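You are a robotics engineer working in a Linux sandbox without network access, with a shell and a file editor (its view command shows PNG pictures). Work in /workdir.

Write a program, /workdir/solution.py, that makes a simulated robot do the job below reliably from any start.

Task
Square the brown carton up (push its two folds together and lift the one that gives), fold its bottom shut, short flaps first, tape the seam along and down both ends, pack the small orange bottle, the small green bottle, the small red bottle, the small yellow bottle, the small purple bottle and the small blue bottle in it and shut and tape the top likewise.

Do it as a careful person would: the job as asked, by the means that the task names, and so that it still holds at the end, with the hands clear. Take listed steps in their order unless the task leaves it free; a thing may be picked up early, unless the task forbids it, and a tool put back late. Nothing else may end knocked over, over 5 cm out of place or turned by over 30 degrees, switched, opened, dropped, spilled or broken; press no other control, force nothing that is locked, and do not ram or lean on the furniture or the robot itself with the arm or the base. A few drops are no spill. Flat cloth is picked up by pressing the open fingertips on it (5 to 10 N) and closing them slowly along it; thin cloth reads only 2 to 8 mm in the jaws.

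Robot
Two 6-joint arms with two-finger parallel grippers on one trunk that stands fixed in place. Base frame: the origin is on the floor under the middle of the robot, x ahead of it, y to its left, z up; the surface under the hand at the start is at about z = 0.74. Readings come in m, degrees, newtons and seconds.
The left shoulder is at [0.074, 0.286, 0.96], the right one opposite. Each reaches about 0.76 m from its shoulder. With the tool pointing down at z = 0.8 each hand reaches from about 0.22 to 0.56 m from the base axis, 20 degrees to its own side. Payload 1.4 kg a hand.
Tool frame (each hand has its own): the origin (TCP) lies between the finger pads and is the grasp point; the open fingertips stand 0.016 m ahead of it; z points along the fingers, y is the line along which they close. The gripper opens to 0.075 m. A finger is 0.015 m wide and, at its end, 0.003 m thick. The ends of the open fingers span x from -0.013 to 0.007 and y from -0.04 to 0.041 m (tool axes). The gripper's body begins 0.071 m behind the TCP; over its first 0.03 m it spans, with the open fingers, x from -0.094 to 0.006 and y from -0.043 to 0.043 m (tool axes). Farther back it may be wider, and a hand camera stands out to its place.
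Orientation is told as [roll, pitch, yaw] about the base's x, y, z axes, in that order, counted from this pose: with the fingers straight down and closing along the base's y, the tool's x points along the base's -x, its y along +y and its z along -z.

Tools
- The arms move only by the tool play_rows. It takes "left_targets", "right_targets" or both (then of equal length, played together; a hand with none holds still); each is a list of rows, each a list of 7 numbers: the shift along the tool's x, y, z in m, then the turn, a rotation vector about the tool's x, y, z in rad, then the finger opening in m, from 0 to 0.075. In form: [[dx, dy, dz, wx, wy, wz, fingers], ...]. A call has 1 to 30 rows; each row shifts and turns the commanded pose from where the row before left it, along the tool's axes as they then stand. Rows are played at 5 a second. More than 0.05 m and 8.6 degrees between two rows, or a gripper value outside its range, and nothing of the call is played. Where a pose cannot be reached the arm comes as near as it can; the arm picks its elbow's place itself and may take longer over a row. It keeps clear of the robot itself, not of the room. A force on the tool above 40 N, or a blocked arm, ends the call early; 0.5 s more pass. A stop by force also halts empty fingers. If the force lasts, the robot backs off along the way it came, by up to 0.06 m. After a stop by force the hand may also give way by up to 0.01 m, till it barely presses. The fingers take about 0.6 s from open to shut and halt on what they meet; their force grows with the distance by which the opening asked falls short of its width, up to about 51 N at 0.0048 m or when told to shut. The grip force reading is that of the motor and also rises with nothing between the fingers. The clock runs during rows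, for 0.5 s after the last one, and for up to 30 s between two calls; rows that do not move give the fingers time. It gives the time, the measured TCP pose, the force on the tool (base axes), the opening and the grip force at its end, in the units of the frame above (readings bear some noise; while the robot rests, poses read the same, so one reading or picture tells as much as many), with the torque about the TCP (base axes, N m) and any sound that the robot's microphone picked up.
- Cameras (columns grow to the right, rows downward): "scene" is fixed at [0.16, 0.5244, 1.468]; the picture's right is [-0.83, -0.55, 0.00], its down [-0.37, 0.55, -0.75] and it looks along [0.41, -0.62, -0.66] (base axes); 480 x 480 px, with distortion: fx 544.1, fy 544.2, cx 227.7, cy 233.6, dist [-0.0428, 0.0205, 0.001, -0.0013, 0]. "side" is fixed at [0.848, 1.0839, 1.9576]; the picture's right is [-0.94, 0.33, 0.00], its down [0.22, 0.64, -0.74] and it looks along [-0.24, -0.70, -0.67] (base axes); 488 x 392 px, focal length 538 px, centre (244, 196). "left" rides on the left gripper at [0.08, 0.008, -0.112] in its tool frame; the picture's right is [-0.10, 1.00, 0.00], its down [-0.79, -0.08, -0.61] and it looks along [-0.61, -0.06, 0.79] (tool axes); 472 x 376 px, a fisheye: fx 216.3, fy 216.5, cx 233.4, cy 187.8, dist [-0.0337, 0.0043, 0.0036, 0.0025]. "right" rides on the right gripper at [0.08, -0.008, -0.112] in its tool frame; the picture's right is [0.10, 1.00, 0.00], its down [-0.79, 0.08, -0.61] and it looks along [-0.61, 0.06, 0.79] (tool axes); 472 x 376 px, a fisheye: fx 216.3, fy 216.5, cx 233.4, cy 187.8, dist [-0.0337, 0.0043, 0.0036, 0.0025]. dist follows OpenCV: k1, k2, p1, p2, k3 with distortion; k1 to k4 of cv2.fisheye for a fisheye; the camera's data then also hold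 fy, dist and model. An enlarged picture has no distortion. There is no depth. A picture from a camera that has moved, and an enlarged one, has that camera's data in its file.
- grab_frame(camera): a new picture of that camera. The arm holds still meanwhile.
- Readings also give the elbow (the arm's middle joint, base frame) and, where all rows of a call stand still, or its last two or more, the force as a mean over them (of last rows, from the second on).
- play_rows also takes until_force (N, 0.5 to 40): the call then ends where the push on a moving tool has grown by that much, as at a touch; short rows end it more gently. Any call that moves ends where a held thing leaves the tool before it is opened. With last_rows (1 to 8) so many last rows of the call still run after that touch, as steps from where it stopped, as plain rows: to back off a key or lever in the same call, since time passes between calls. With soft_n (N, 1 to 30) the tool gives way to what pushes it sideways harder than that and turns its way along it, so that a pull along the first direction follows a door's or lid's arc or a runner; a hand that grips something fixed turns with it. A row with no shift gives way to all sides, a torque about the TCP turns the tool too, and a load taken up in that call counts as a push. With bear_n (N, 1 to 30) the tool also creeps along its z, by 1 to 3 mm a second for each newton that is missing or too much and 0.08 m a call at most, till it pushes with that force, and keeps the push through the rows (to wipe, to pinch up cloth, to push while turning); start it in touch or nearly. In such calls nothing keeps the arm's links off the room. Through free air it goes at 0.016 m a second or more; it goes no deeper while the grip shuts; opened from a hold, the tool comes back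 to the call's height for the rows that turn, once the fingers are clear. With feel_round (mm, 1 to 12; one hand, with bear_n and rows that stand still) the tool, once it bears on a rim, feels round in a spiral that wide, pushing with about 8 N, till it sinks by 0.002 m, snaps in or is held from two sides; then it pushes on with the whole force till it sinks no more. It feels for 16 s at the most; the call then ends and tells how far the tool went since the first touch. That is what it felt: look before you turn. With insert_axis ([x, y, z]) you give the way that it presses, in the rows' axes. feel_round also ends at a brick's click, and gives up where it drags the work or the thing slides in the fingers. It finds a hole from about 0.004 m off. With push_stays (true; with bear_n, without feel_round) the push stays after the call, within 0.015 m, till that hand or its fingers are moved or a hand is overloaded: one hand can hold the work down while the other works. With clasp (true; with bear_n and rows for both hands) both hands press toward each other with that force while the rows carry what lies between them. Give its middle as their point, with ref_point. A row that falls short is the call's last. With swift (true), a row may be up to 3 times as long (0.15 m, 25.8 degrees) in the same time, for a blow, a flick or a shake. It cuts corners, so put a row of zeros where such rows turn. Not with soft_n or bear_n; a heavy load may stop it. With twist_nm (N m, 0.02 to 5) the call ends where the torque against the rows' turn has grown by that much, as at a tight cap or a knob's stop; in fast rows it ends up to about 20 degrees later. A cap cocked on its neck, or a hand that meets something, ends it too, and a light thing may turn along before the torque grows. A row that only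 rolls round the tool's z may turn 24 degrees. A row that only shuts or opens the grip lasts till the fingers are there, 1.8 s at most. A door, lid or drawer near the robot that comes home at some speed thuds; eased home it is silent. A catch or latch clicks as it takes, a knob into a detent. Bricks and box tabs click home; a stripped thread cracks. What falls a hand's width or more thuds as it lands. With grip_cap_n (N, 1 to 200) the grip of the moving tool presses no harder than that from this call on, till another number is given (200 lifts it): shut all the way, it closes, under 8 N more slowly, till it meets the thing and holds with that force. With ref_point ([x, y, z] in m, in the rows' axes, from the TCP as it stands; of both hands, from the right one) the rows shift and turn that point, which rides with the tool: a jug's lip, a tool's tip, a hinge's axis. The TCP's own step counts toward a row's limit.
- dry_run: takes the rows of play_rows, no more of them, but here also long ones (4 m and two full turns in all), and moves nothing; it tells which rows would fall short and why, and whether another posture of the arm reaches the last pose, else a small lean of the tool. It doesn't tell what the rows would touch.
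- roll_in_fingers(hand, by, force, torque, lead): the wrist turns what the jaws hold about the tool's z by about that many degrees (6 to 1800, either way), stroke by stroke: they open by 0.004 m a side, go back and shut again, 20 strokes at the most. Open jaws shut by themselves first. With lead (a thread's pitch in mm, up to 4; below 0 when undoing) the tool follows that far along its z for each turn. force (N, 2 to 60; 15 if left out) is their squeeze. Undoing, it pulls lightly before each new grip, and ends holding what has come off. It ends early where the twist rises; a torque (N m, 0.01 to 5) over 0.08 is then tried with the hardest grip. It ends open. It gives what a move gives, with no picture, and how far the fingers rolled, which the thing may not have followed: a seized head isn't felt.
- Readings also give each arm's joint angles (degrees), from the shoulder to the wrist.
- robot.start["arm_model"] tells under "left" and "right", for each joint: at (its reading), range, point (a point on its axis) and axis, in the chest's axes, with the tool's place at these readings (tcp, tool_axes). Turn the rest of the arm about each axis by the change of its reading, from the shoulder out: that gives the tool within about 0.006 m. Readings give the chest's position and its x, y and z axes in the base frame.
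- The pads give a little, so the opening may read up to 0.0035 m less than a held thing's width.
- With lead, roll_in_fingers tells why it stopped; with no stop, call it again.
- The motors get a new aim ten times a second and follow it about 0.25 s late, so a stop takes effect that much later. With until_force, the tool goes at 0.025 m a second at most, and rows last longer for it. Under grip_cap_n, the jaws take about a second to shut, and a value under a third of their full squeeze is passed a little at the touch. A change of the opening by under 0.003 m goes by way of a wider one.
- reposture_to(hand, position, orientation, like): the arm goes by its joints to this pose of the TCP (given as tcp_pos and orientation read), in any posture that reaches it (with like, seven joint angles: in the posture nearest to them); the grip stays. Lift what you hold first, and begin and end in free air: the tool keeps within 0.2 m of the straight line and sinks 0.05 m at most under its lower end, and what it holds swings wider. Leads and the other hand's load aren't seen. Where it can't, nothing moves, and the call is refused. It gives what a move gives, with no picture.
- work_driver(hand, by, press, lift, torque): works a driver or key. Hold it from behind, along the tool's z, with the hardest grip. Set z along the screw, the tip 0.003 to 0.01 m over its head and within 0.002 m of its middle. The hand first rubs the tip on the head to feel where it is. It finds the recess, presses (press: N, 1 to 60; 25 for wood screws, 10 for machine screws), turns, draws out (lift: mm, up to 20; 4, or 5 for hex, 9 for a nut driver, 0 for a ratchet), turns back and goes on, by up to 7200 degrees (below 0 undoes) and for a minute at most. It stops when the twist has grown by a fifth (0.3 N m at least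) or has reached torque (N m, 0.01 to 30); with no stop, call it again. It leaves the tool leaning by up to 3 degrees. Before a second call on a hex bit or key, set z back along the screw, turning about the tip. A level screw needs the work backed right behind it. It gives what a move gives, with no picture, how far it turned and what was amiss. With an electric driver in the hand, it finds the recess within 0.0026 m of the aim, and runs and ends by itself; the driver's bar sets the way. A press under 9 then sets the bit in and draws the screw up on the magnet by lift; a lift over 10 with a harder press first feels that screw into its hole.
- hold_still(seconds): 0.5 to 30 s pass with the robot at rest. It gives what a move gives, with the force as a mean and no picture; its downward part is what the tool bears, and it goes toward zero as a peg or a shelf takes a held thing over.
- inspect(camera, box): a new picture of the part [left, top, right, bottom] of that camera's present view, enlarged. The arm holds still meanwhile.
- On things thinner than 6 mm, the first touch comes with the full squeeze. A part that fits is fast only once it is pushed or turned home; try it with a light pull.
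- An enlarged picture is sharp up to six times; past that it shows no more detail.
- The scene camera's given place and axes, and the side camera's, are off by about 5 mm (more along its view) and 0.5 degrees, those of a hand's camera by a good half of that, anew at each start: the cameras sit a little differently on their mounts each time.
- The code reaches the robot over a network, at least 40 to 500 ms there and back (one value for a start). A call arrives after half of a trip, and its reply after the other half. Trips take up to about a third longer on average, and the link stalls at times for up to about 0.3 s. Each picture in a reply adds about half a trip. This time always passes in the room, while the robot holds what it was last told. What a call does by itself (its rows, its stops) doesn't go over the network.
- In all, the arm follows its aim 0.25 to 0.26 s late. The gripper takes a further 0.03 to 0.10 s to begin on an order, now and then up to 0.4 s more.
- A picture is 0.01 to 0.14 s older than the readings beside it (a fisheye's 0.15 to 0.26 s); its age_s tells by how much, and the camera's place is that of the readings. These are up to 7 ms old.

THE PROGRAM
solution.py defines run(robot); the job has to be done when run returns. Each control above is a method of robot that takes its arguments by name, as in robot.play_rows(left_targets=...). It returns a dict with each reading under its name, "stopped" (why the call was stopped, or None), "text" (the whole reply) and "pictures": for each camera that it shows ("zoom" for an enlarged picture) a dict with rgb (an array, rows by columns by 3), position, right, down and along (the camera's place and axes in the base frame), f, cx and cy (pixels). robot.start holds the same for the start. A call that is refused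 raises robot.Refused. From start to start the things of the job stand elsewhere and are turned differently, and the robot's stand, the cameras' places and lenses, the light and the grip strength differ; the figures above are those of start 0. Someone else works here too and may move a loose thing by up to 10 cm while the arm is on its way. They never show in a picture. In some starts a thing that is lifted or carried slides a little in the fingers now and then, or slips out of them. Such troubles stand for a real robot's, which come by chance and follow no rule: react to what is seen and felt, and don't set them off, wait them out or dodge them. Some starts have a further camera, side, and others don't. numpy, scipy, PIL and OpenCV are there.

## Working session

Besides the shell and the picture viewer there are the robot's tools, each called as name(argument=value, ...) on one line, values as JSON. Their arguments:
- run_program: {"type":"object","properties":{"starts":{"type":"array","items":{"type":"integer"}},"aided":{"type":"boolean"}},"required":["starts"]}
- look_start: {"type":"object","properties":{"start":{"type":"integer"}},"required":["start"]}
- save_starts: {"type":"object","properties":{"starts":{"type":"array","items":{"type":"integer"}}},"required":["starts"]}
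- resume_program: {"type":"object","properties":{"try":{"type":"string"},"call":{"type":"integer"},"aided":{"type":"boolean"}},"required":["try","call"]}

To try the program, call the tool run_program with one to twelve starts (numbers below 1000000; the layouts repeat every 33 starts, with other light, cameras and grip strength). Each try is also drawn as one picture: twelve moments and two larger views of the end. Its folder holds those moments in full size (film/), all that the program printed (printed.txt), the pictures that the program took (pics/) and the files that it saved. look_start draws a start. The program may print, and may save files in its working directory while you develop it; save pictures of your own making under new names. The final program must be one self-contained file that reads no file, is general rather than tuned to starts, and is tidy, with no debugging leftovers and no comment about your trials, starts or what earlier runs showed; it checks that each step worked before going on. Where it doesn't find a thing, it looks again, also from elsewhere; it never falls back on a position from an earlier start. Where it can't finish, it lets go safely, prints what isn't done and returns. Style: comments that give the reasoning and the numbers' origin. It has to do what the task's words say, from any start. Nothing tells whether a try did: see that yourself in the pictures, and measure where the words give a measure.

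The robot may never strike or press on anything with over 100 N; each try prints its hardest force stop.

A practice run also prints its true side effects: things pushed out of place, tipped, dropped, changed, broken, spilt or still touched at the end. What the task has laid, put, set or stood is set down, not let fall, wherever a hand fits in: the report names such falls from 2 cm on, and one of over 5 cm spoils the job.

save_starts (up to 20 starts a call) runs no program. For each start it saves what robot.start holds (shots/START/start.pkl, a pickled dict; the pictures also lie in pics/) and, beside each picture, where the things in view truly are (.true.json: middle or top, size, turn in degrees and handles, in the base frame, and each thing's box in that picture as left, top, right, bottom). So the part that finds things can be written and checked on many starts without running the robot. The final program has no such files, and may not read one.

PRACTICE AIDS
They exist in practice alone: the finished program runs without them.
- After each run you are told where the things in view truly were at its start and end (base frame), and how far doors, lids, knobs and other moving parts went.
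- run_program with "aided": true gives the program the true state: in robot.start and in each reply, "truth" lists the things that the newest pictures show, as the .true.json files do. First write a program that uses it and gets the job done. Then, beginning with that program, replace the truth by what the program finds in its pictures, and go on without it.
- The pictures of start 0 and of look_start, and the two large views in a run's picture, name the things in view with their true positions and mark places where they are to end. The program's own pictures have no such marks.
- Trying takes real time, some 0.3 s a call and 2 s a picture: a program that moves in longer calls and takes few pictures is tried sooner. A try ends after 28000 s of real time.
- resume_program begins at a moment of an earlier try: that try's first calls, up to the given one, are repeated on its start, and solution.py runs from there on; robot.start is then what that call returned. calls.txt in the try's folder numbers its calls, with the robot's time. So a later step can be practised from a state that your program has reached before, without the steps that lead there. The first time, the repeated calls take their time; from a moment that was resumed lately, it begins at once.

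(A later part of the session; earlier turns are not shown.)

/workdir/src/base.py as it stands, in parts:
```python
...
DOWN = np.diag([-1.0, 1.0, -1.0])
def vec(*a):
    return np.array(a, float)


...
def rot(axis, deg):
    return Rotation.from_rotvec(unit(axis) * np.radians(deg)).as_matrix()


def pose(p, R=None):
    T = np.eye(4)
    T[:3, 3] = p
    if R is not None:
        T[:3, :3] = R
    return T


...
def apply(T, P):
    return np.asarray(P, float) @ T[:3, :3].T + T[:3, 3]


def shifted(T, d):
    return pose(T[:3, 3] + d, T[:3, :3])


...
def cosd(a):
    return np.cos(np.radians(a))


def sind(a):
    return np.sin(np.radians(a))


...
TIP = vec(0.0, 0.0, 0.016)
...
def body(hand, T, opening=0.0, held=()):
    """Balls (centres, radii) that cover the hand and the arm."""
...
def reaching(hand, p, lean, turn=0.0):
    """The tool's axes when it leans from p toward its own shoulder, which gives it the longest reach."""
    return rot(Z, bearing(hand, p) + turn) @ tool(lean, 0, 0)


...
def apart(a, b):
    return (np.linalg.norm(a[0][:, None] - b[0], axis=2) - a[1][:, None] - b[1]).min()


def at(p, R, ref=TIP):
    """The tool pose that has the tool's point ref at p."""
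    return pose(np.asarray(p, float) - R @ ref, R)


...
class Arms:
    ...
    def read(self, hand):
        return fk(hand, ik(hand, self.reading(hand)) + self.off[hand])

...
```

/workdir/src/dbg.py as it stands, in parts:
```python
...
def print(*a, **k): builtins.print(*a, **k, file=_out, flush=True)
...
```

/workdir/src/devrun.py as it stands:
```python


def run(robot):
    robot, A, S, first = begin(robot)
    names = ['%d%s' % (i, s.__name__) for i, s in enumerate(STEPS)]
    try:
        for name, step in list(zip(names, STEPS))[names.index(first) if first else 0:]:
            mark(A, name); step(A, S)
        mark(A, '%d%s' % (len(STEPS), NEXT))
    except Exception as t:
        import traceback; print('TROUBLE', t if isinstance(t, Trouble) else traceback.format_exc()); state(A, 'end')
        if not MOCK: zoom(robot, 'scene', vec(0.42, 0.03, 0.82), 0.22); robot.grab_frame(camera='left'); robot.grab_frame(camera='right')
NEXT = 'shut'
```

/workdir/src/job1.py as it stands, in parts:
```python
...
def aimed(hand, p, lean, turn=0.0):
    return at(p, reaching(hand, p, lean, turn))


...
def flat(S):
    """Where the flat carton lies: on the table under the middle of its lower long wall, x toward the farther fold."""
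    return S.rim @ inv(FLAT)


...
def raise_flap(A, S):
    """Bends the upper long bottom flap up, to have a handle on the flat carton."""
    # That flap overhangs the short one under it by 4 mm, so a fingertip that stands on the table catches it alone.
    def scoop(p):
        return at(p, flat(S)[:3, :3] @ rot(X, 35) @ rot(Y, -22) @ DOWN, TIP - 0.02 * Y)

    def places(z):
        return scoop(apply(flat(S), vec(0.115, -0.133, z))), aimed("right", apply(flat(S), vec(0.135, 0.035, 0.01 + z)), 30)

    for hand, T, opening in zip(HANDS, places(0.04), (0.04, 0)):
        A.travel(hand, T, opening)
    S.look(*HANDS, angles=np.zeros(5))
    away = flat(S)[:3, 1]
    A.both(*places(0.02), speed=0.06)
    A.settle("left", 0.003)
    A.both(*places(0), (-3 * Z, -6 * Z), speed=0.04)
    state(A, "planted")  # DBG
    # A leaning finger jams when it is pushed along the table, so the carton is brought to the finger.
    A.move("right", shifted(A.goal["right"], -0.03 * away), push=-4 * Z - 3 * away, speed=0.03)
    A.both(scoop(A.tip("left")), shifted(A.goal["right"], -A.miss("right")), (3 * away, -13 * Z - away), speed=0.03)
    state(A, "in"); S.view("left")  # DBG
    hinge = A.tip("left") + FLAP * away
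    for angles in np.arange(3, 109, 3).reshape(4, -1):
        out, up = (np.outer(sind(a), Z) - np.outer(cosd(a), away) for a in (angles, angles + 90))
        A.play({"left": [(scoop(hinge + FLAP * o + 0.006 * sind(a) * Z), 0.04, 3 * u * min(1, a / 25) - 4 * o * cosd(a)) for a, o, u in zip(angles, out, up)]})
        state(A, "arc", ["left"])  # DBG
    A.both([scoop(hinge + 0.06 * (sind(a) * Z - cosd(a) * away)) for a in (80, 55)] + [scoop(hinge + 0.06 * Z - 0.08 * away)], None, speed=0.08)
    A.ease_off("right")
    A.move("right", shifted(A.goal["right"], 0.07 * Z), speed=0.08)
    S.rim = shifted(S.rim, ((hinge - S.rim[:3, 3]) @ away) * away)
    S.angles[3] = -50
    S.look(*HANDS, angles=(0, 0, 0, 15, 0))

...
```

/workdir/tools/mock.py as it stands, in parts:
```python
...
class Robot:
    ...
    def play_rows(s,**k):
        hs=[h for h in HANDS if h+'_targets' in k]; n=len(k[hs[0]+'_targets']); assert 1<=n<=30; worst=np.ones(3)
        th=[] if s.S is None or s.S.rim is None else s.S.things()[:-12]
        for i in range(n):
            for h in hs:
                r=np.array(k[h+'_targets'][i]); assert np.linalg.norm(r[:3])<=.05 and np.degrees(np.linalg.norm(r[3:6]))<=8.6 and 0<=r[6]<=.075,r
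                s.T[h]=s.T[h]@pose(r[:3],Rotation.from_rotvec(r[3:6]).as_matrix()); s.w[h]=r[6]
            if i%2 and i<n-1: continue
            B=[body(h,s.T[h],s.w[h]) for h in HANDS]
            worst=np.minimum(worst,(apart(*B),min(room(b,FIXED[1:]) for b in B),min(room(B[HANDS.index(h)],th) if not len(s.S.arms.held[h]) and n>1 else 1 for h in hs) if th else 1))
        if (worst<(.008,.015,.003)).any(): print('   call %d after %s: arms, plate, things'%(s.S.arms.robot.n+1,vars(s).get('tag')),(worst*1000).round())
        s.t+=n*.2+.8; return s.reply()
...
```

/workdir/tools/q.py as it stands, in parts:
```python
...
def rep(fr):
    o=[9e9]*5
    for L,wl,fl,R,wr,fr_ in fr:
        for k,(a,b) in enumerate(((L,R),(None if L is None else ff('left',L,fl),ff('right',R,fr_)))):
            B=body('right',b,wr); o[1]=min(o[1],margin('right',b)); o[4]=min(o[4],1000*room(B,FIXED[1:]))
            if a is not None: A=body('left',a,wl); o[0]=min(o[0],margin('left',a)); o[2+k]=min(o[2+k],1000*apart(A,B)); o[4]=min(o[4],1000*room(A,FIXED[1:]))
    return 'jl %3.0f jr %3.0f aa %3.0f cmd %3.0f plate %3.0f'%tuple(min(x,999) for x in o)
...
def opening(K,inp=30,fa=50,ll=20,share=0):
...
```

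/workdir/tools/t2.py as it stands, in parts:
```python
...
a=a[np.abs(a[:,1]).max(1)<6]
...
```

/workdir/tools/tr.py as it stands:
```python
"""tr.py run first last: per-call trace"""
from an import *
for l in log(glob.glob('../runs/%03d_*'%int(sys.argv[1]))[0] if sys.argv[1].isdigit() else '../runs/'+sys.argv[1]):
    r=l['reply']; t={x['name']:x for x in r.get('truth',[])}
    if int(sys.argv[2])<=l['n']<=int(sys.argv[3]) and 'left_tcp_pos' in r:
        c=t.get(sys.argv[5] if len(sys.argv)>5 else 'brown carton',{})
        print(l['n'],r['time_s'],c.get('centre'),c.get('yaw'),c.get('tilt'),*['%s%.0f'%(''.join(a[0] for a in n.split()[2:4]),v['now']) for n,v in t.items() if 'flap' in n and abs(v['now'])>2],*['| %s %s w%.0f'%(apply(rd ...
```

```bash
cd /workdir/tools; cat > b.py <<'E'
from q import *
K=pose((.41,.07,.925),rot(Z,-165))
for fa in (50,55,62):
  for inp in (30,40):
    for ll in (10,20,28):
        fr=opening(K,inp,fa,ll,.5)
        print(fa,inp,ll,[round(1000*apart(body('left',L,wl),body('right',R,wr))) for L,wl,fl,R,wr,f in fr],rep(fr))
L,wl,fl,R,wr,f=opening(K,30,50,28,.5)[1]
(a,ra),(b,rb)=body('left',L,wl),body('right',R,wr); d=np.linalg.norm(a[:,None]-b,axis=2)-ra[:,None]-rb; print(np.unravel_index(d.argmin(),d.shape),d.min(),len(a))
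L,wl,fl,R,wr,f=opening(K,30,50,28,.5)[0]
(a,ra),(b,rb)=body('left',L,wl),body('right',R,wr); d=np.linalg.norm(a[:,None]-b,axis=2)-ra[:,None]-rb; print(np.unravel_index(d.argmin(),d.shape),d.min())
E
python3 b.py; cat c.py | head -30; cat t2.py | head -20
```

```text
50 30 10 [59, 72, 87, 108, 104, 74] jl  -3 jr  43 aa  59 cmd  55 plate  78
50 30 20 [45, 55, 79, 102, 101, 77] jl  10 jr  43 aa  45 cmd  45 plate  78
50 30 28 [36, 44, 75, 96, 101, 81] jl  18 jr  43 aa  36 cmd  36 plate  78
50 40 10 [65, 86, 101, 113, 102, 67] jl  -3 jr  34 aa  65 cmd  51 plate  56
50 40 20 [52, 67, 90, 105, 98, 71] jl  10 jr  34 aa  52 cmd  52 plate  56
50 40 28 [45, 53, 84, 97, 95, 76] jl  18 jr  34 aa  45 cmd  45 plate  56
55 30 10 [66, 81, 97, 118, 114, 84] jl  -3 jr  39 aa  66 cmd  66 plate  73
55 30 20 [54, 68, 90, 111, 112, 88] jl  10 jr  39 aa  54 cmd  54 plate  73
55 30 28 [45, 57, 85, 105, 111, 92] jl  18 jr  39 aa  45 cmd  45 plate  73
55 40 10 [76, 97, 110, 123, 112, 78] jl  -3 jr  30 aa  76 cmd  62 plate  53
55 40 20 [61, 79, 100, 114, 107, 81] jl  10 jr  30 aa  61 cmd  61 plate  53
55 40 28 [53, 65, 93, 106, 105, 85] jl  18 jr  30 aa  53 cmd  53 plate  53
62 30 10 [78, 95, 112, 125, 128, 99] jl  -3 jr  34 aa  78 cmd  78 plate  67
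62 30 20 [67, 84, 105, 122, 126, 103] jl  10 jr  34 aa  67 cmd  67 plate  67
62 30 28 [58, 76, 98, 117, 125, 107] jl  18 jr  34 aa  58 cmd  58 plate  67
62 40 10 [89, 109, 114, 125, 125, 92] jl  -3 jr  26 aa  89 cmd  77 plate  48
62 40 20 [74, 94, 112, 123, 121, 95] jl  10 jr  26 aa  74 cmd  74 plate  48
62 40 28 [66, 79, 105, 117, 118, 99] jl  18 jr  26 aa  66 cmd  66 plate  48
(np.int64(11), np.int64(21)) 0.04365703410816191 33
(np.int64(11), np.int64(21)) 0.03616197355091093
from an import *
import base
from scipy.optimize import least_squares
OUT=pickle.load(open('/tmp/cal.pkl','rb'))
RV=lambda w:Rotation.from_rotvec(np.radians(w)).as_matrix()
def camT(c): return pose(c['position'],np.column_stack([c['right'],c['down'],c['along']]))
def setT(c,T): return dict(c,position=T[:3,3],right=T[:3,0],down=T[:3,1],along=T[:3,2])
for (s,h),D in OUT.items():
    print(s,h)
    for d in D:
        d['T']=fk(h,d['q']); d['M']=inv(d['T'])@camT(d['cam'])
        Tt=pose(d['cam']['position']+d['x'][:3],Rotation.from_rotvec(d['x'][3:]).as_matrix()@camT(d['cam'])[:3,:3])@inv(d['M'])
        d['e']=np.r_[(Tt[:3,3]-d['T'][:3,3])*1000,np.degrees(d['x'][3:])]
        d['g']=jacobian(h,d['q'],vec(-.04,0,-.1))[2]
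    E=np.array([d['e'] for d in D]); print(' tcp err mean',np.median(E,0).round(1),'sd',E.std(0).round(1),'free rms',np.mean([d['rms'] for d in D]).round(2))
    blocks=dict(q=6,mt=3,mr=3,bt=3,br=3,g=6,fr=6)
    for use in (['mt','mr','q'],['mt','mr','bt','br'],['mt','mr','q','g'],['mt','mr','q','bt','br'],['mt','mr','q','bt','br','g','fr']):
        def un(x):
            p={k:np.zeros(n) for k,n in blocks.items()}; i=0
            for k in use: p[k]=x[i:i+blocks[k]]; i+=blocks[k]
            return p
        def res(x):
            p=un(x); R=[]
            for d in D:
                T=fk(h,d['q']+p['q']+p['g']*d['g']*[1,2,2,6,6,6]+p['fr']*np.tanh(2*(d['qc']-d['q'])))
                T=pose(T[:3,3]+p['bt']/1000,RV(p['br'])@T[:3,:3])
                cm=setT(d['cam'],T@pose(d['M'][:3,3]+p['mt']/1000,RV(p['mr'])@d['M'][:3,:3]))
                R+=[((base.project(cm,d['P'])-d['m'])*d['nn']).sum(1),(base.project(cm,d['caps'])-d['cs']).ravel()]
            return np.r_[np.concatenate(R),x*.1]
        r=least_squares(res,np.zeros(sum(blocks[k] for k in use)),loss='cauchy',f_scale=.7,max_nfev=15); p=un(r.x)
from an import *
D=[]
for r in range(17,29):
    if r in (21,24,25): continue
    L=log(glob.glob('../runs/%03d_*'%r)[0]); prev=None
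    for l in L:
        if l['name']!='play_rows' or not l.get('arms'): continue
        for h in HANDS:
            rows=l['args'].get(h+'_targets')
            if rows and np.linalg.norm(l['arms']['push'][h])==0 and np.linalg.norm(l['reply'][h+'_ft_force'])<2.5 and prev and not l['reply']['stopped']:
                T=l['arms']['cmd'][h]; r_=np.array(rows[-1]); P=T@inv(pose(r_[:3],Rotation.from_rotvec(r_[3:6]).as_matrix()))
                D.append((ik(h,T)-ik(h,P),ik(h,rd(l['reply'],h))-ik(h,T),np.full(6,len(rows)),ik(h,T)-ik(h,rd(prev,h))))
        prev=l['reply']
D=np.array(D); a=D[D[:,2,0]>1]; b=D[D[:,2,0]==1]
a=a[np.abs(a[:,1]).max(1)<6]
for j in range(6):
    x,y=a[:,0,j],a[:,1,j]; s=''
    for lo,hi in ((-20,-2),(-2,-.7),(-.7,-.1),(.1,.7),(.7,2),(2,20)):
        k=(x>lo)&(x<hi); s+='  %5.2f±%.2f(%d)'%(y[k].mean(),y[k].std(),k.sum())
    print(j+1,s)
```

```bash
cd /workdir/tools; cat > b.py <<'E'
from q import *
import itertools
def sc(F,uu,lx,ly,lz,pin,lean,turn,w=.04,f=13):
    R=F[:3,:3]@rot(X,lx)@rot(Y,-ly)@rot(Z,lz)@DOWN; away=F[:3,1]; p=apply(F,vec(*pin,.01))
    P=lambda d:at(p-d*away,reaching('right',p,lean,turn)); s=lambda p:at(p,R,TIP-w/2*Y); p0=apply(F,vec(uu,-.133,0))
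    fr=[(s(p0),w,-3*Z,P(0),0,-6*Z),(s(p0),w,-3*Z,P(.025),0,-4*Z-3*away)]
    for a in (0,30,60,90,108):
        o=sind(a)*Z-cosd(a)*away; u=cosd(a)*Z+sind(a)*away
        fr.append((s(p0+.055*(away+o)),w,3*u*min(1,a/25)-4*o*cosd(a),P(.015),0,-f*Z-away))
    return fr
F=pose((.46,.13,.74),rot(Z,-88))
for uu,ly,pin,turn in itertools.product((.115,),(22,35),((.135,.035),(.16,.04),(.16,.07),(.14,.09)),(0,25)):
    print(uu,ly,pin,turn,rep(sc(F,uu,35,ly,0,pin,30,turn)),'|',rep(sc(shifted(F,.08*X),uu,35,ly,0,pin,30,turn)))
E
python3 b.py
```

```text
0.115 22 (0.135, 0.035) 0 jl  40 jr  65 aa -14 cmd -11 plate  47 | jl  53 jr  35 aa -18 cmd -20 plate  67
0.115 22 (0.135, 0.035) 25 jl  40 jr  63 aa   4 cmd -13 plate  47 | jl  53 jr  28 aa   4 cmd  -9 plate  63
0.115 22 (0.16, 0.04) 0 jl  40 jr  66 aa   8 cmd  10 plate  47 | jl  53 jr  39 aa   5 cmd   2 plate  72
0.115 22 (0.16, 0.04) 25 jl  40 jr  65 aa  17 cmd   5 plate  47 | jl  53 jr  34 aa  17 cmd   3 plate  68
0.115 22 (0.16, 0.07) 0 jl  40 jr  61 aa  23 cmd  20 plate  47 | jl  53 jr  16 aa  22 cmd  14 plate  53
0.115 22 (0.16, 0.07) 25 jl  40 jr  57 aa  40 cmd  14 plate  47 | jl  53 jr  -7 aa  38 cmd  27 plate  44
0.115 22 (0.14, 0.09) 0 jl  40 jr  49 aa  31 cmd  21 plate  47 | jl  53 jr -50 aa  32 cmd  -5 plate  41
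0.115 22 (0.14, 0.09) 25 jl  40 jr  44 aa  39 cmd  19 plate  47 | jl  53 jr -71 aa  37 cmd  29 plate  42
0.115 35 (0.135, 0.035) 0 jl  30 jr  65 aa  -8 cmd  -2 plate  34 | jl  44 jr  35 aa -12 cmd   5 plate  67
0.115 35 (0.135, 0.035) 25 jl  30 jr  63 aa   7 cmd -14 plate  34 | jl  44 jr  28 aa   6 cmd  -9 plate  63
0.115 35 (0.16, 0.04) 0 jl  30 jr  66 aa  14 cmd  10 plate  34 | jl  44 jr  39 aa  10 cmd  13 plate  72
0.115 35 (0.16, 0.04) 25 jl  30 jr  65 aa  25 cmd   6 plate  34 | jl  44 jr  34 aa  24 cmd   5 plate  68
0.115 35 (0.16, 0.07) 0 jl  30 jr  61 aa  24 cmd  23 plate  34 | jl  44 jr  16 aa  23 cmd  29 plate  53
0.115 35 (0.16, 0.07) 25 jl  30 jr  57 aa  42 cmd  16 plate  34 | jl  44 jr  -7 aa  39 cmd  26 plate  44
0.115 35 (0.14, 0.09) 0 jl  30 jr  49 aa  31 cmd  23 plate  34 | jl  44 jr -50 aa  32 cmd  -2 plate  41
0.115 35 (0.14, 0.09) 25 jl  30 jr  44 aa  39 cmd  20 plate  34 | jl  44 jr -71 aa  37 cmd  37 plate  42
```

```bash
cd /workdir/tools; sed -i '/^for uu/,$d' b.py; cat >> b.py <<'E'
for w,ly,pin,turn in itertools.product((0,.02),(22,32),((.145,.025),(.16,.025)),(10,25,45)):
    print(w,ly,pin,turn,rep(sc(F,.11,33,ly,0,pin,33,turn,w)),'|',rep(sc(shifted(F,.08*X),.11,33,ly,0,pin,33,turn,w)))
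E
python3 b.py
```

```text
0 22 (0.145, 0.025) 10 jl  38 jr  69 aa  14 cmd  -4 plate  35 | jl  50 jr  50 aa  12 cmd  -1 plate  79
0 22 (0.145, 0.025) 25 jl  38 jr  67 aa  27 cmd   2 plate  35 | jl  50 jr  45 aa  23 cmd   1 plate  76
0 22 (0.145, 0.025) 45 jl  38 jr  61 aa  30 cmd  10 plate  35 | jl  50 jr  31 aa  31 cmd   7 plate  66
0 22 (0.16, 0.025) 10 jl  38 jr  70 aa  23 cmd   9 plate  35 | jl  50 jr  53 aa  20 cmd   9 plate  82
0 22 (0.16, 0.025) 25 jl  38 jr  69 aa  34 cmd  15 plate  35 | jl  50 jr  49 aa  33 cmd  13 plate  80
0 22 (0.16, 0.025) 45 jl  38 jr  62 aa  34 cmd  20 plate  35 | jl  50 jr  36 aa  35 cmd  21 plate  71
0 32 (0.145, 0.025) 10 jl  30 jr  69 aa  21 cmd  -2 plate  25 | jl  43 jr  50 aa  18 cmd   1 plate  79
0 32 (0.145, 0.025) 25 jl  30 jr  67 aa  32 cmd   4 plate  25 | jl  43 jr  45 aa  31 cmd   2 plate  76
0 32 (0.145, 0.025) 45 jl  30 jr  61 aa  35 cmd  15 plate  25 | jl  43 jr  31 aa  35 cmd   9 plate  66
0 32 (0.16, 0.025) 10 jl  30 jr  70 aa  31 cmd  11 plate  25 | jl  43 jr  53 aa  28 cmd  11 plate  82
0 32 (0.16, 0.025) 25 jl  30 jr  69 aa  40 cmd  17 plate  25 | jl  43 jr  49 aa  39 cmd  14 plate  80
0 32 (0.16, 0.025) 45 jl  30 jr  62 aa  43 cmd  28 plate  25 | jl  43 jr  36 aa  43 cmd  22 plate  71
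0.02 22 (0.145, 0.025) 10 jl  39 jr  69 aa   6 cmd  -4 plate  44 | jl  52 jr  50 aa   3 cmd  -1 plate  79
0.02 22 (0.145, 0.025) 25 jl  39 jr  67 aa  11 cmd   2 plate  44 | jl  52 jr  45 aa  10 cmd   0 plate  76
0.02 22 (0.145, 0.025) 45 jl  39 jr  61 aa  19 cmd  10 plate  44 | jl  52 jr  31 aa  18 cmd   7 plate  66
0.02 22 (0.16, 0.025) 10 jl  39 jr  70 aa  16 cmd   9 plate  44 | jl  52 jr  53 aa  13 cmd   9 plate  82
0.02 22 (0.16, 0.025) 25 jl  39 jr  69 aa  19 cmd  14 plate  44 | jl  52 jr  49 aa  17 cmd  13 plate  80
0.02 22 (0.16, 0.025) 45 jl  39 jr  62 aa  23 cmd  19 plate  44 | jl  52 jr  36 aa  24 cmd  20 plate  71
0.02 32 (0.145, 0.025) 10 jl  31 jr  69 aa  14 cmd  -2 plate  34 | jl  45 jr  50 aa  10 cmd   1 plate  79
0.02 32 (0.145, 0.025) 25 jl  31 jr  67 aa  17 cmd   5 plate  34 | jl  45 jr  45 aa  15 cmd   2 plate  76
0.02 32 (0.145, 0.025) 45 jl  31 jr  61 aa  21 cmd  15 plate  34 | jl  45 jr  31 aa  22 cmd   9 plate  66
0.02 32 (0.16, 0.025) 10 jl  31 jr  70 aa  22 cmd  11 plate  34 | jl  45 jr  53 aa  21 cmd  11 plate  82
0.02 32 (0.16, 0.025) 25 jl  31 jr  69 aa  27 cmd  18 plate  34 | jl  45 jr  49 aa  25 cmd  14 plate  80
0.02 32 (0.16, 0.025) 45 jl  31 jr  62 aa  28 cmd  28 plate  34 | jl  45 jr  36 aa  28 cmd  22 plate  71
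```

```bash
cd /workdir; python3 - <<'E'
s=open('src/job1.py').read()
s=s.replace("rot(X, 35) @ rot(Y, -22) @ DOWN, TIP - 0.02 * Y)","rot(X, 33) @ rot(Y, -27) @ DOWN, TIP - 0.01 * Y)")
s=s.replace("vec(0.115, -0.133, z))), aimed(\"right\", apply(flat(S), vec(0.135, 0.035, 0.01 + z)), 30)","vec(0.11, -0.133, z))), aimed(\"right\", apply(flat(S), vec(0.15, 0.025, 0.01 + z)), 33, 40)")
s=s.replace("places(0.04), (0.04, 0))","places(0.04), (0.02, 0))").replace("0.006 * sind(a) * Z), 0.04, 3 * u","0.006 * sind(a) * Z), 0.02, 3 * u")
open('src/job1.py','w').write(s)
s=open('tools/mock.py').read()
s=s.replace("(.008,.015,.003)","(.008,.015,-.004)")
open('tools/mock.py','w').write(s)
E
tools/mk base.py see.py dbg.py job1.py devrun.py; cd tools; python3 mock.py 0 7 | grep -v spot
```

```text
   parted 41 10
   parted 61 7
   parted 62 6
   parted 63 5
   parted 65 8
mock 0 ok 191 s 87 calls, cpu 20
   parted 92 1
   parted 94 14
   parted 95 12
   parted 96 5
   parted 98 12
mock 7 ok 260 s 119 calls, cpu 30
```

run_program(starts=[0,3,7,22], aided=true)

```text
start 0: the program ran to its end; ended at 145 s after 78 calls; force stops 0; side effects: none; picture: runs/043_start0/film.png
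truly, at the start (base frame, m): brown carton middle [0.419, 0.122, 0.742], turned -71.0 degrees; small orange bottle middle [0.522, -0.324, 0.793], turned -30.0 degrees; brown carton inside top [0.365, 0.103, 0.798], turned -71.0 degrees; small green bottle middle [0.388, -0.162, 0.793], turned 78.0 degrees; small red bottle middle [0.478, -0.145, 0.793], turned 131.0 degrees; small yellow bottle middle [0.643, -0.293, 0.793], turned 147.0 degrees; small purple bottle middle [0.565, -0.209, 0.793], turned 109.0 degrees; small blue bottle middle [0.374, -0.272, 0.793], turned -164.0 degrees; brown carton left bottom flap middle [0.328, 0.117, 0.748], turned to 0.0 degrees (shut 90.0, open 0.0); brown carton front bottom flap middle [0.333, 0.092, 0.742], turned to 0.0 degrees (shut 90.0, open 0.0); brown carton back bottom flap middle [0.369, -0.012, 0.749], turned to 0.0 degrees (shut 90.0, open 0.0); brown carton left wall middle [0.41, 0.146, 0.748], turned to 2.0 degrees (shut 90.0, open 0.0); brown carton back wall middle [0.455, 0.018, 0.749], turned to 178.0 degrees (shut 90.0, open 0.0); brown carton left top flap middle [0.492, 0.174, 0.748], turned to 0.0 degrees (shut 90.0, open 0.0); brown carton front top flap middle [0.504, 0.152, 0.742], turned to 0.0 degrees (shut 90.0, open 0.0); brown carton back top flap middle [0.54, 0.048, 0.749], turned to 0.0 degrees (shut 90.0, open 0.0)
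truly, at the end (base frame, m): brown carton middle [0.453, 0.129, 0.742], turned -93.0 degrees; small orange bottle middle [0.522, -0.324, 0.793], turned -30.0 degrees; brown carton inside top [0.397, 0.132, 0.798], turned -93.0 degrees; small green bottle middle [0.432, -0.235, 0.793], turned 65.0 degrees; small red bottle middle [0.422, -0.325, 0.793], turned 107.0 degrees; small yellow bottle middle [0.643, -0.293, 0.793], turned 147.0 degrees; small purple bottle middle [0.565, -0.209, 0.793], turned 109.0 degrees; small blue bottle middle [0.374, -0.272, 0.793], turned -164.0 degrees; brown carton front bottom flap middle [0.363, 0.134, 0.742], turned to 0.1 degrees (shut 90.0, open 0.0); brown carton left bottom flap middle [0.368, 0.159, 0.748], turned to 0.0 degrees (shut 90.0, open 0.0); brown carton left wall middle [0.455, 0.154, 0.748], turned to 2.0 degrees (shut 90.0, open 0.0); brown carton back bottom flap middle [0.357, 0.024, 0.75], turned to -0.1 degrees (shut 90.0, open 0.0); brown carton back wall middle [0.447, 0.019, 0.749], turned to 178.0 degrees (shut 90.0, open 0.0); brown carton left top flap middle [0.542, 0.149, 0.748], turned to 0.0 degrees (shut 90.0, open 0.0); brown carton front top flap middle [0.544, 0.124, 0.742], turned to 0.1 degrees (shut 90.0, open 0.0); brown carton back top flap middle [0.538, 0.014, 0.749], turned to 0.0 degrees (shut 90.0, open 0.0)
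truly, parts that move: brown carton left bottom flap turns from 90 (shut) to 0 (open) degrees: 0 at the start, 0 to 0 on the way, 0 at the end; brown carton front bottom flap turns from 90 (shut) to 0 (open) degrees: 0 at the start, 0 to 0.1 on the way, 0.1 at the end; brown carton back bottom flap turns from 90 (shut) to 0 (open) degrees: 0 at the start, -0.1 to 0 on the way, -0.1 at the end; brown carton left wall turns from 90 (shut) to 0 (open) degrees: 2 at the start, 2 to 2 on the way, 2 at the end; brown carton back wall turns from 90 (shut) to 0 (open) degrees: 178 at the start, 178 to 178 on the way, 178 at the end; brown carton left top flap turns from 90 (shut) to 0 (open) degrees: 0 at the start, 0 to 0 on the way, 0 at the end; brown carton front top flap turns from 90 (shut) to 0 (open) degrees: 0 at the start, 0 to 0.1 on the way, 0.1 at the end; brown carton back top flap turns from 90 (shut) to 0 (open) degrees: 0 at the start, 0 to 0 on the way, 0 at the end

start 3: the program ran to its end; ended at 93 s after 66 calls; force stops 0; side effects: none; picture: runs/043_start3/film.png
truly, at the start (base frame, m): brown carton middle [0.443, 0.08, 0.742], turned -65.0 degrees; small orange bottle middle [0.549, -0.158, 0.793], turned -54.0 degrees; brown carton inside top [0.392, 0.056, 0.798], turned -65.0 degrees; small green bottle middle [0.452, -0.307, 0.793], turned 34.0 degrees; small red bottle middle [0.367, -0.152, 0.793], turned -164.0 degrees; small yellow bottle middle [0.565, -0.275, 0.793], turned -114.0 degrees; small purple bottle middle [0.635, 0.003, 0.793], turned 58.0 degrees; small blue bottle middle [0.345, -0.218, 0.793], turned 79.0 degrees; brown carton back bottom flap middle [0.407, -0.058, 0.749], turned to 0.0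 degrees (shut 90.0, open 0.0); folded blue t-shirt middle [0.445, 0.615, 0.771], turned -179.0 degrees; folded white t-shirt middle [0.451, 0.61, 0.75], turned 179.0 degrees; blue tape gun middle [0.522, 0.313, 0.769], turned 7.0 degrees; brown carton back wall middle [0.49, -0.019, 0.749], turned to 178.0 degrees (shut 90.0, open 0.0); brown carton front bottom flap middle [0.361, 0.042, 0.742], turned to 0.0 degrees (shut 90.0, open 0.0); brown carton left bottom flap middle [0.354, 0.066, 0.748], turned to 0.0 degrees (shut 90.0, open 0.0); brown carton left wall middle [0.433, 0.103, 0.748], turned to 2.0 degrees (shut 90.0, open 0.0)
truly, at the end (base frame, m): brown carton middle [0.443, 0.08, 0.742], turned -65.0 degrees; small orange bottle middle [0.547, -0.198, 0.793], turned -58.0 degrees; brown carton inside top [0.391, 0.056, 0.798], turned -65.0 degrees; small green bottle middle [0.452, -0.307, 0.793], turned 34.0 degrees; small red bottle middle [0.457, -0.228, 0.793], turned -179.0 degrees; small yellow bottle middle [0.565, -0.275, 0.793], turned -114.0 degrees; small purple bottle middle [0.625, 0.082, 0.761], turned -13.0 degrees; small blue bottle middle [0.336, -0.246, 0.793], turned 76.0 degrees; brown carton back top flap middle [0.571, 0.018, 0.749], turned to 0.0 degrees (shut 90.0, open 0.0); brown carton back wall middle [0.489, -0.02, 0.749], turned to 178.0 degrees (shut 90.0, open 0.0); brown carton front top flap middle [0.525, 0.118, 0.742], turned to 0.0 degrees (shut 90.0, open 0.0); brown carton left top flap middle [0.511, 0.139, 0.748], turned to 0.0 degrees (shut 90.0, open 0.0); brown carton left wall middle [0.432, 0.103, 0.748], turned to 2.0 degrees (shut 90.0, open 0.0); brown carton back bottom flap middle [0.406, -0.058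, 0.749], turned to 0.0 degrees (shut 90.0, open 0.0); leaflet middle [0.823, 0.096, 0.873], turned -82.0 degrees; brown carton front bottom flap middle [0.36, 0.042, 0.742], turned to 0.0 degrees (shut 90.0, open 0.0)
truly, parts that move: brown carton back bottom flap turns from 90 (shut) to 0 (open) degrees: 0 at the start, 0 to 0 on the way, 0 at the end; brown carton back wall turns from 90 (shut) to 0 (open) degrees: 178 at the start, 178 to 178 on the way, 178 at the end; brown carton front bottom flap turns from 90 (shut) to 0 (open) degrees: 0 at the start, 0 to 0 on the way, 0 at the end; brown carton left bottom flap turns from 90 (shut) to 0 (open) degrees: 0 at the start, 0 to 0 on the way, 0 at the end; brown carton left wall turns from 90 (shut) to 0 (open) degrees: 2 at the start, 2 to 2 on the way, 2 at the end; brown carton back top flap turns from 90 (shut) to 0 (open) degrees: 0 at the start, 0 to 0 on the way, 0 at the end; brown carton right bottom flap turns from 90 (shut) to 0 (open) degrees: -0 at the start, -0 to -0 on the way, -0 at the end; brown carton front top flap turns from 90 (shut) to 0 (open) degrees: 0 at the start, 0 to 0 on the way, 0 at the end

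start 7: the program ran to its end; ended at 113 s after 72 calls; force stops 0; side effects: order purple is still touched; picture: runs/043_start7/film.png
truly, at the start (base frame, m): brown carton middle [0.516, 0.222, 0.742], turned -89.0 degrees; small orange bottle middle [0.537, -0.028, 0.793], turned -47.0 degrees; brown carton inside top [0.46, 0.221, 0.798], turned -89.0 degrees; small green bottle middle [0.524, -0.229, 0.793], turned -102.0 degrees; small red bottle middle [0.485, -0.144, 0.793], turned -139.0 degrees; small yellow bottle middle [0.625, -0.043, 0.793], turned 105.0 degrees; small purple bottle middle [0.587, -0.113, 0.793], turned 99.0 degrees; small blue bottle middle [0.728, -0.116, 0.793], turned 96.0 degrees; brown carton back bottom flap middle [0.428, 0.11, 0.749], turned to 0.0 degrees (shut 90.0, open 0.0); brown carton front bottom flap middle [0.425, 0.22, 0.742], turned to 0.0 degrees (shut 90.0, open 0.0); brown carton left bottom flap middle [0.429, 0.245, 0.748], turned to 0.0 degrees (shut 90.0, open 0.0); brown carton back wall middle [0.519, 0.112, 0.749], turned to 178.0 degrees (shut 90.0, open 0.0); brown carton left wall middle [0.516, 0.247, 0.748], turned to 2.0 degrees (shut 90.0, open 0.0); brown carton back top flap middle [0.61, 0.114, 0.749], turned to 0.0 degrees (shut 90.0, open 0.0); brown carton left top flap middle [0.602, 0.249, 0.748], turned to 0.0 degrees (shut 90.0, open 0.0); brown carton front top flap middle [0.607, 0.224, 0.742], turned to 0.0 degrees (shut 90.0, open 0.0)
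truly, at the end (base frame, m): brown carton middle [0.516, 0.222, 0.742], turned -89.0 degrees; small orange bottle middle [0.52, -0.346, 0.793], turned -82.0 degrees; brown carton inside top [0.46, 0.221, 0.798], turned -89.0 degrees; small green bottle middle [0.542, -0.271, 0.793], turned -105.0 degrees; small red bottle middle [0.47, -0.288, 0.793], turned -156.0 degrees; small yellow bottle middle [0.625, -0.043, 0.793], turned 105.0 degrees; small purple bottle middle [0.548, -0.435, 0.899], turned 67.0 degrees; small blue bottle middle [0.728, -0.116, 0.793], turned 96.0 degrees
truly, parts that move: brown carton back bottom flap turns from 90 (shut) to 0 (open) degrees: 0 at the start, 0 to 0 on the way, 0 at the end; brown carton front bottom flap turns from 90 (shut) to 0 (open) degrees: 0 at the start, 0 to 0 on the way, 0 at the end; brown carton left bottom flap turns from 90 (shut) to 0 (open) degrees: 0 at the start, 0 to 0 on the way, 0 at the end; brown carton back wall turns from 90 (shut) to 0 (open) degrees: 178 at the start, 178 to 178 on the way, 178 at the end; brown carton left wall turns from 90 (shut) to 0 (open) degrees: 2 at the start, 2 to 2 on the way, 2 at the end; brown carton back top flap turns from 90 (shut) to 0 (open) degrees: 0 at the start, 0 to 0 on the way, 0 at the end; brown carton left top flap turns from 90 (shut) to 0 (open) degrees: 0 at the start, 0 to 0 on the way, 0 at the end; brown carton front top flap turns from 90 (shut) to 0 (open) degrees: 0 at the start, 0 to 0 on the way, 0 at the end

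start 22: the program ran to its end; ended at 173 s after 106 calls; force stops 0; side effects: none; picture: runs/043_start22/film.png
truly, at the start (base frame, m): brown carton middle [0.332, 0.123, 0.742], turned -118.0 degrees; small orange bottle middle [0.533, -0.07, 0.793], turned -129.0 degrees; brown carton inside top [0.282, 0.15, 0.798], turned -118.0 degrees; small green bottle middle [0.238, -0.151, 0.793], turned 178.0 degrees; small red bottle middle [0.458, -0.169, 0.793], turned 2.0 degrees; small yellow bottle middle [0.347, -0.119, 0.793], turned -121.0 degrees; small purple bottle middle [0.406, -0.326, 0.793], turned -154.0 degrees; small blue bottle middle [0.388, -0.215, 0.793], turned -49.0 degrees; brown carton back wall middle [0.279, 0.027, 0.749], turned to 178.0 degrees (shut 90.0, open 0.0); brown carton right wall middle [0.267, 0.004, 0.744], turned to 2.0 degrees (shut 90.0, open 0.0); brown carton back bottom flap middle [0.199, 0.07, 0.749], turned to 0.0 degrees (shut 90.0, open 0.0); brown carton right bottom flap middle [0.191, 0.046, 0.744], turned to -0.0 degrees (shut 90.0, open 0.0); brown carton back top flap middle [0.359, -0.017, 0.749], turned to 0.0 degrees (shut 90.0, open 0.0); brown carton left wall middle [0.344, 0.145, 0.748], turned to 2.0 degrees (shut 90.0, open 0.0); brown carton front bottom flap middle [0.252, 0.167, 0.742], turned to 0.0 degrees (shut 90.0, open 0.0); brown carton left bottom flap middle [0.267, 0.187, 0.748], turned to 0.0 degrees (shut 90.0, open 0.0)
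truly, at the end (base frame, m): brown carton middle [0.332, 0.123, 0.742], turned -118.0 degrees; small orange bottle middle [0.541, -0.269, 0.793], turned -154.0 degrees; brown carton inside top [0.282, 0.15, 0.798], turned -118.0 degrees; small green bottle middle [0.269, -0.239, 0.793], turned 153.0 degrees; small red bottle middle [0.494, -0.212, 0.793], turned -4.0 degrees; small yellow bottle middle [0.327, -0.267, 0.793], turned -146.0 degrees; small purple bottle middle [0.406, -0.326, 0.793], turned -154.0 degrees; small blue bottle middle [0.421, -0.228, 0.793], turned -74.0 degrees; blue tape gun middle [0.433, 0.39, 0.769], turned 3.0 degrees; brown carton right top flap middle [0.344, -0.037, 0.744], turned to -0.0 degrees (shut 90.0, open 0.0); brown carton back top flap middle [0.359, -0.017, 0.749], turned to 0.0 degrees (shut 90.0, open 0.0); brown carton left bottom flap middle [0.267, 0.187, 0.748], turned to 0.0 degrees (shut 90.0, open 0.0); brown carton left wall middle [0.344, 0.145, 0.748], turned to 2.0 degrees (shut 90.0, open 0.0); brown carton front bottom flap middle [0.252, 0.167, 0.742], turned to 0.0 degrees (shut 90.0, open 0.0); brown carton left top flap middle [0.42, 0.104, 0.748], turned to 0.0 degrees (shut 90.0, open 0.0); brown carton back wall middle [0.279, 0.027, 0.749], turned to 178.0 degrees (shut 90.0, open 0.0)
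truly, parts that move: brown carton back wall turns from 90 (shut) to 0 (open) degrees: 178 at the start, 178 to 178 on the way, 178 at the end; brown carton right wall turns from 90 (shut) to 0 (open) degrees: 2 at the start, 2 to 2 on the way, 2 at the end; brown carton back bottom flap turns from 90 (shut) to 0 (open) degrees: 0 at the start, 0 to 0 on the way, 0 at the end; brown carton right bottom flap turns from 90 (shut) to 0 (open) degrees: -0 at the start, -0 to -0 on the way, -0 at the end; brown carton back top flap turns from 90 (shut) to 0 (open) degrees: 0 at the start, 0 to 0 on the way, 0 at the end; brown carton left wall turns from 90 (shut) to 0 (open) degrees: 2 at the start, 2 to 2 on the way, 2 at the end; brown carton front bottom flap turns from 90 (shut) to 0 (open) degrees: 0 at the start, 0 to 0 on the way, 0 at the end; brown carton left bottom flap turns from 90 (shut) to 0 (open) degrees: 0 at the start, 0 to 0 on the way, 0 at the end
```

```bash
cd /workdir; cut -c1-190 runs/043_start0/out.txt | sed 's/| C .*t0 W2//'; for s in 3 7 22; do echo; tail -9 runs/043_start$s/out.txt | cut -c1-150| sed 's/| C .*//'; done
```

```text
== 0survey @1 t=1
  look#6 s q0.97 K(0.382 0.051 0.745; -71) 2 0 0 0 0 0 -0 -0 0 err(4 2 -0; 0)
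  spot#8 scene o(-258 351; 0.82) b(5 5; 0.97) y(4 3; 0.93) p(2 3; 0.88) r(5 3; 0.93) g(5 2; 0.93)
== 1make_room @9 t=14
  spot#11 right b(-5 -13; 1.03) o(-14 -9; 0.97) g(-9 -13; 0.95) r(-19 -16; 0.90) y(-38 -5; 0.84)
gripped green #14 | r e(-1 1 0; 0 -0 0) F(-0.9 -0.3 2.8) w31.7 
   spot green [ 0.393 -0.16   0.84 ] [ 0.441 -0.24   0.74 ] 0.018
down #18 | r e(-9 -1 -7; -1 2 0) F(-0.3 0.5 5.0) w31.7 
  spot#22 right b(-8 -7; 1.02) o(-21 -6; 0.94) p(-34 -14; 0.85) g(-12 -9; 0.95)
  spot#24 right o(-10 -9; 1.00) g(-7 -10; 1.01) y(-28 -4; 0.90) r(-13 -11; 0.94)
gripped red #29 | r e(1 1 1; 0 -0 0) F(-1.1 -0.3 1.2) w32.0 
   spot red [ 0.459 -0.161  0.84 ] [ 0.426 -0.33   0.74 ] 0.017
down #34 | r e(-8 3 -7; 1 2 0) F(0.5 -0.6 -0.3) w32.0 
  spot#38 right o(-30 -2; 0.87) b(-11 -2; 0.99) g(-16 -6; 0.93) y(-58 -7; 0.81) r(-15 -1; 0.95)
== 2lay_ready @39 t=61
   parted 41 11
  look#43 lr q0.96 K(0.386 0.051 0.745; -71) 2 0 -0 0 0 0 0 -0 0 err(7 1 -0; 0) [ 0.2 -0.4 -0.5 -0.8  1.  -0.2] [ 0.4  0.7 -0.8 -3.3 -0.7  0.2]
dragged #46 | l e(-12 6 2; 1 2 1) F(-4.5 2.0 8.7) w0.0 | r e(-6 1 -1; -1 2 0) F(1.6 -1.5 7.7) w0.0 
  look#51 slr q0.96 K(0.395 0.069 0.745; -86) 2 0 -0 0 0 0 0 -0 0 err(7 3 -0; -0) [ 0.4 -0.4 -0.4 -0.7  1.1 -0.6] [ 0.4  0.8 -0.5 -3.8 -0.8  0.4]
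== 3raise_flap @52 t=83
  look#57 lr q0.93 K(0.399 0.072 0.745; -86) 2 0 -0 0 0 0 0 -0 0 err(11 6 -0; 0) [ 0.2 -0.5  0.  -0.6  1.9 -0.8] [ 0.4  0.6 -0.4 -4.2 -1.4  0.2]
planted #59 | l e(-5 6 4; 2 0 0) F(-10.2 6.7 20.5) w19.8 | r e(-11 -3 -4; -1 2 0) F(-2.2 -2.2 9.9) w0.0 | C [0.446, 0.124, 0.745] y-87 t2 W2
in #61 | l e(-3 4 -4; 1 1 -0) F(-2.0 -1.5 -0.7) w20.2 | r e(-1 -2 -2; -1 0 -0) F(0.4 -3.3 20.1) w0.0 | C [0.438, 0.125, 0.745] y-89 t2 W2
arc #63 | l e(22 -2 17; -2 -4 2) F(-0.1 -0.6 -0.7) w20.2 | C [0.453, 0.128, 0.745] y-93 t2 W2
arc #64 | l e(18 3 11; -1 -4 2) F(-0.3 -0.1 -0.5) w20.2 | C [0.453, 0.128, 0.745] y-93 t2 W2
arc #65 | l e(14 3 9; -0 -3 2) F(-1.6 1.1 0.1) w20.2 | C [0.453, 0.128, 0.745] y-93 t2 W2
arc #66 | l e(16 4 10; -0 -3 1) F(-1.5 0.4 0.0) w20.2 | C [0.453, 0.128, 0.745] y-93 t2 W2
  look#71 lr q0.92 K(0.399 0.085 0.745; -92) 2 0 -0 -1 0 0 0 -0 0 err(10 8 -0; 1) [ 0.2 -0.5  0.1 -0.5  2.3 -0.4] [ 0.2  0.6 -0.1 -4.3 -1.5 -0.1]
== 4square_up @72 t=119
   tight travel right 6 [array([ 59.,  73., 428., 243.]), array([  21.,  -43.,  269., -190.])]
   limit right [  71.   88.  137. -135.  134.  -89.]
!! 75 a pose was out of reach ["right arm can: row 24 (row 24: the arm would meet the robot's body; short by 0.009 m and 2.0 degrees)"]
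TROUBLE a pose was out of reach
end #75 | l e(-2 -2 1; -0 0 0) F(0.2 -0.7 -0.7) w74.9 | r e(-0 -0 -0; 0 0 0) F(0.8 0.8 0.6) w0.0 
      > the right forearm leant on something, up to 4 N

  spot#57 right p(-1 -1; 0.94)
   limit right [28. 80.  3. 47. 90.  0.]
   limit right [28. 80.  3. 47. 90.  0.]
   limit right [28. 80.  3. 47. 90.  0.]
   limit right [28. 80.  3. 47. 90.  0.]
   limit right [28. 80.  3. 47. 90.  0.]
!! 63 stopped in row 1 (right hand): the held thing left the tool; the commanded pose is now the measured one []
TROUBLE stopped in row 1 (right hand): the held thing left the tool; the commanded pose is now the measured one
end #63 | l e(-2 0 -2; 1 -0 1) F(0.0 0.4 0.1) w75.1 | r e(-0 -0 -0; 0 0 0) F(-1.4 -0.9 1.0) w0.0 

down #55 | r e(-7 -1 -4; 0 2 -0) F(-0.6 -0.1 7.1) w31.6 
  spot#59 right b(7 9; 0.82) y(-2 -1; 0.84) o(1 0; 1.01) g(2 1; 1.00) r(-0 -0; 0.99) p(2 2; 0.95)
  spot#61 right b(10 10; 0.99) g(0 11; 0.98) p(2 6; 0.99)
gripped purple #66 | r e(2 1 -1; 0 -0 -0) F(-2.6 -1.4 -0.2) w31.6 
   spot purple [ 0.589 -0.111  0.84 ] [ 0.571 -0.405  0.74 ] 0.015
!! 69 stopped in row 14 (right hand): the arm was blocked (forearm on something outside); the commanded pose is now the measur []
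TROUBLE stopped in row 14 (right hand): the arm was blocked (forearm on something outside); the commanded pose is now the measured one
end #69 | l e(-0 -0 -0; 0 0 0) F(0.5 0.3 -0.1) w75.2 | r e(-0 -0 -0; 0 0 0) F(0.8 0.7 -1.1) w31.6 
      > the right forearm leant on something, up to 32 N

  spot#88 right o(13 2; 1.04) r(5 1; 0.99)
  spot#90 right
  spot#91 scene b(14 12; 0.98) g(16 12; 0.93) p(14 12; 0.98) y(14 11; 0.94) r(13 9; 0.95)
  spot#93 right p(13 -6; 1.07) b(9 -0; 1.04) r(24 5; 1.05)
gripped blue #100 | r e(-3 -1 -1; -0 1 -0) F(-0.4 0.3 0.9) w31.6 
   spot blue [0.349 0.26  0.84 ] [ 0.422 -0.24   0.74 ] 0.011
!! 103 stopped in row 14 (right hand): the held thing left the tool; the commanded pose is now the measured one []
TROUBLE stopped in row 14 (right hand): the held thing left the tool; the commanded pose is now the measured one
end #103 | l e(-1 -3 -1; -0 -1 -0) F(0.5 0.4 -0.6) w75.0 | r e(-0 -0 -0; 0 0 0) F(0.7 0.9 0.1) w0.0 
```

```bash
cd /workdir; ls runs/043_start0/pics | grep png | tr '\n' ' '; echo; ls runs/043_start3/pics | grep png | tail -6 | tr '\n' ' '; ls runs/043_start22/pics | grep png | tail -6 | tr '\n' ' '; grep -A3 "gripped purple" runs/043_start3/out.txt | cut -c1-150; cd tools; python3 tr.py 043_start3 57 64 r 'small purple bottle'; python3 tr.py 043_start22 99 104 r 'small blue bottle'; python3 tr.py 043_start0 55 63 l
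```

```text
000_left.png 000_right.png 000_scene.png 000_side.png 005_scene.png 006_scene.png 007_scene.png 008_scene.png 009_scene.png 013_right.png 017_right.png 027_right.png 029_right.png 036_right.png 047_right.png 052_left.png 053_right.png 061_scene.png 062_left.png 063_right.png 069_left.png 070_right.png 077_left.png 087_left.png 088_right.png 095_zoom.png 096_left.png 097_right.png 
055_right.png 067_right.png 070_right.png 078_zoom.png 079_left.png 080_right.png 111_scene.png 113_right.png 122_right.png 126_zoom.png 127_left.png 128_right.png 58 86.3 [0.635, 0.003, 0.793] 58.0 0 | [ 0.627 -0.002  0.856] [-3.6, -2.8, -0.5] w65
59 88.4 [0.635, 0.003, 0.793] 58.0 0 | [0.634 0.001 0.789] [0.7, 0.2, -0.3] w65
60 89.2 [0.635, 0.003, 0.793] 58.0 0 | [0.633 0.001 0.803] [1.1, 0.6, -0.1] w65
61 90.1 [0.635, 0.003, 0.793] 58.0 0 | [ 0.626 -0.003  0.801] [-0.9, 0.0, 0.8] w65
62 90.9 [0.635, 0.003, 0.793] 58.0 0 | [ 0.623 -0.004  0.784] [-0.5, -0.9, 0.3] w65
63 92.6 [0.64, 0.076, 0.761] -20.0 90 | [ 0.62  -0.006  0.781] [-0.3, 0.0, 0.4] w0
99 164.6 [0.405, -0.244, 0.793] -55.0 0 | [ 0.411 -0.245  0.838] [-0.1, -0.7, -0.3] w65
100 166.0 [0.405, -0.246, 0.794] -55.0 2 | [ 0.409 -0.245  0.837] [-0.4, 0.3, 0.9] w32
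102 168.0 [0.406, -0.245, 0.816] -55.0 2 | [ 0.411 -0.245  0.861] [-0.3, 0.1, -2.1] w32
103 172.4 [0.421, -0.228, 0.793] -74.0 0 | [ 0.437 -0.226  0.871] [0.7, 0.9, 0.1] w0
55 94.9 [0.446, 0.125, 0.742] -86.0 0 | [0.33  0.019 0.774] [-0.5, 0.4, 1.0] w20
58 96.9 [0.446, 0.125, 0.742] -86.0 0 | [0.334 0.012 0.76 ] [-0.9, 0.8, 0.6] w20
59 98.5 [0.446, 0.124, 0.745] -87.0 2 | [0.329 0.019 0.743] [-10.2, 6.7, 20.5] w20
60 100.5 [0.438, 0.125, 0.745] -89.0 2 | [0.329 0.019 0.743] [-11.9, 6.7, 21.2] w20
61 102.1 [0.438, 0.125, 0.745] -89.0 2 | [0.335 0.023 0.745] [-2.0, -1.5, -0.7] w20
63 104.5 [0.453, 0.128, 0.745] -93.0 2 | [0.372 0.022 0.795] [-0.1, -0.6, -0.7] w20
```

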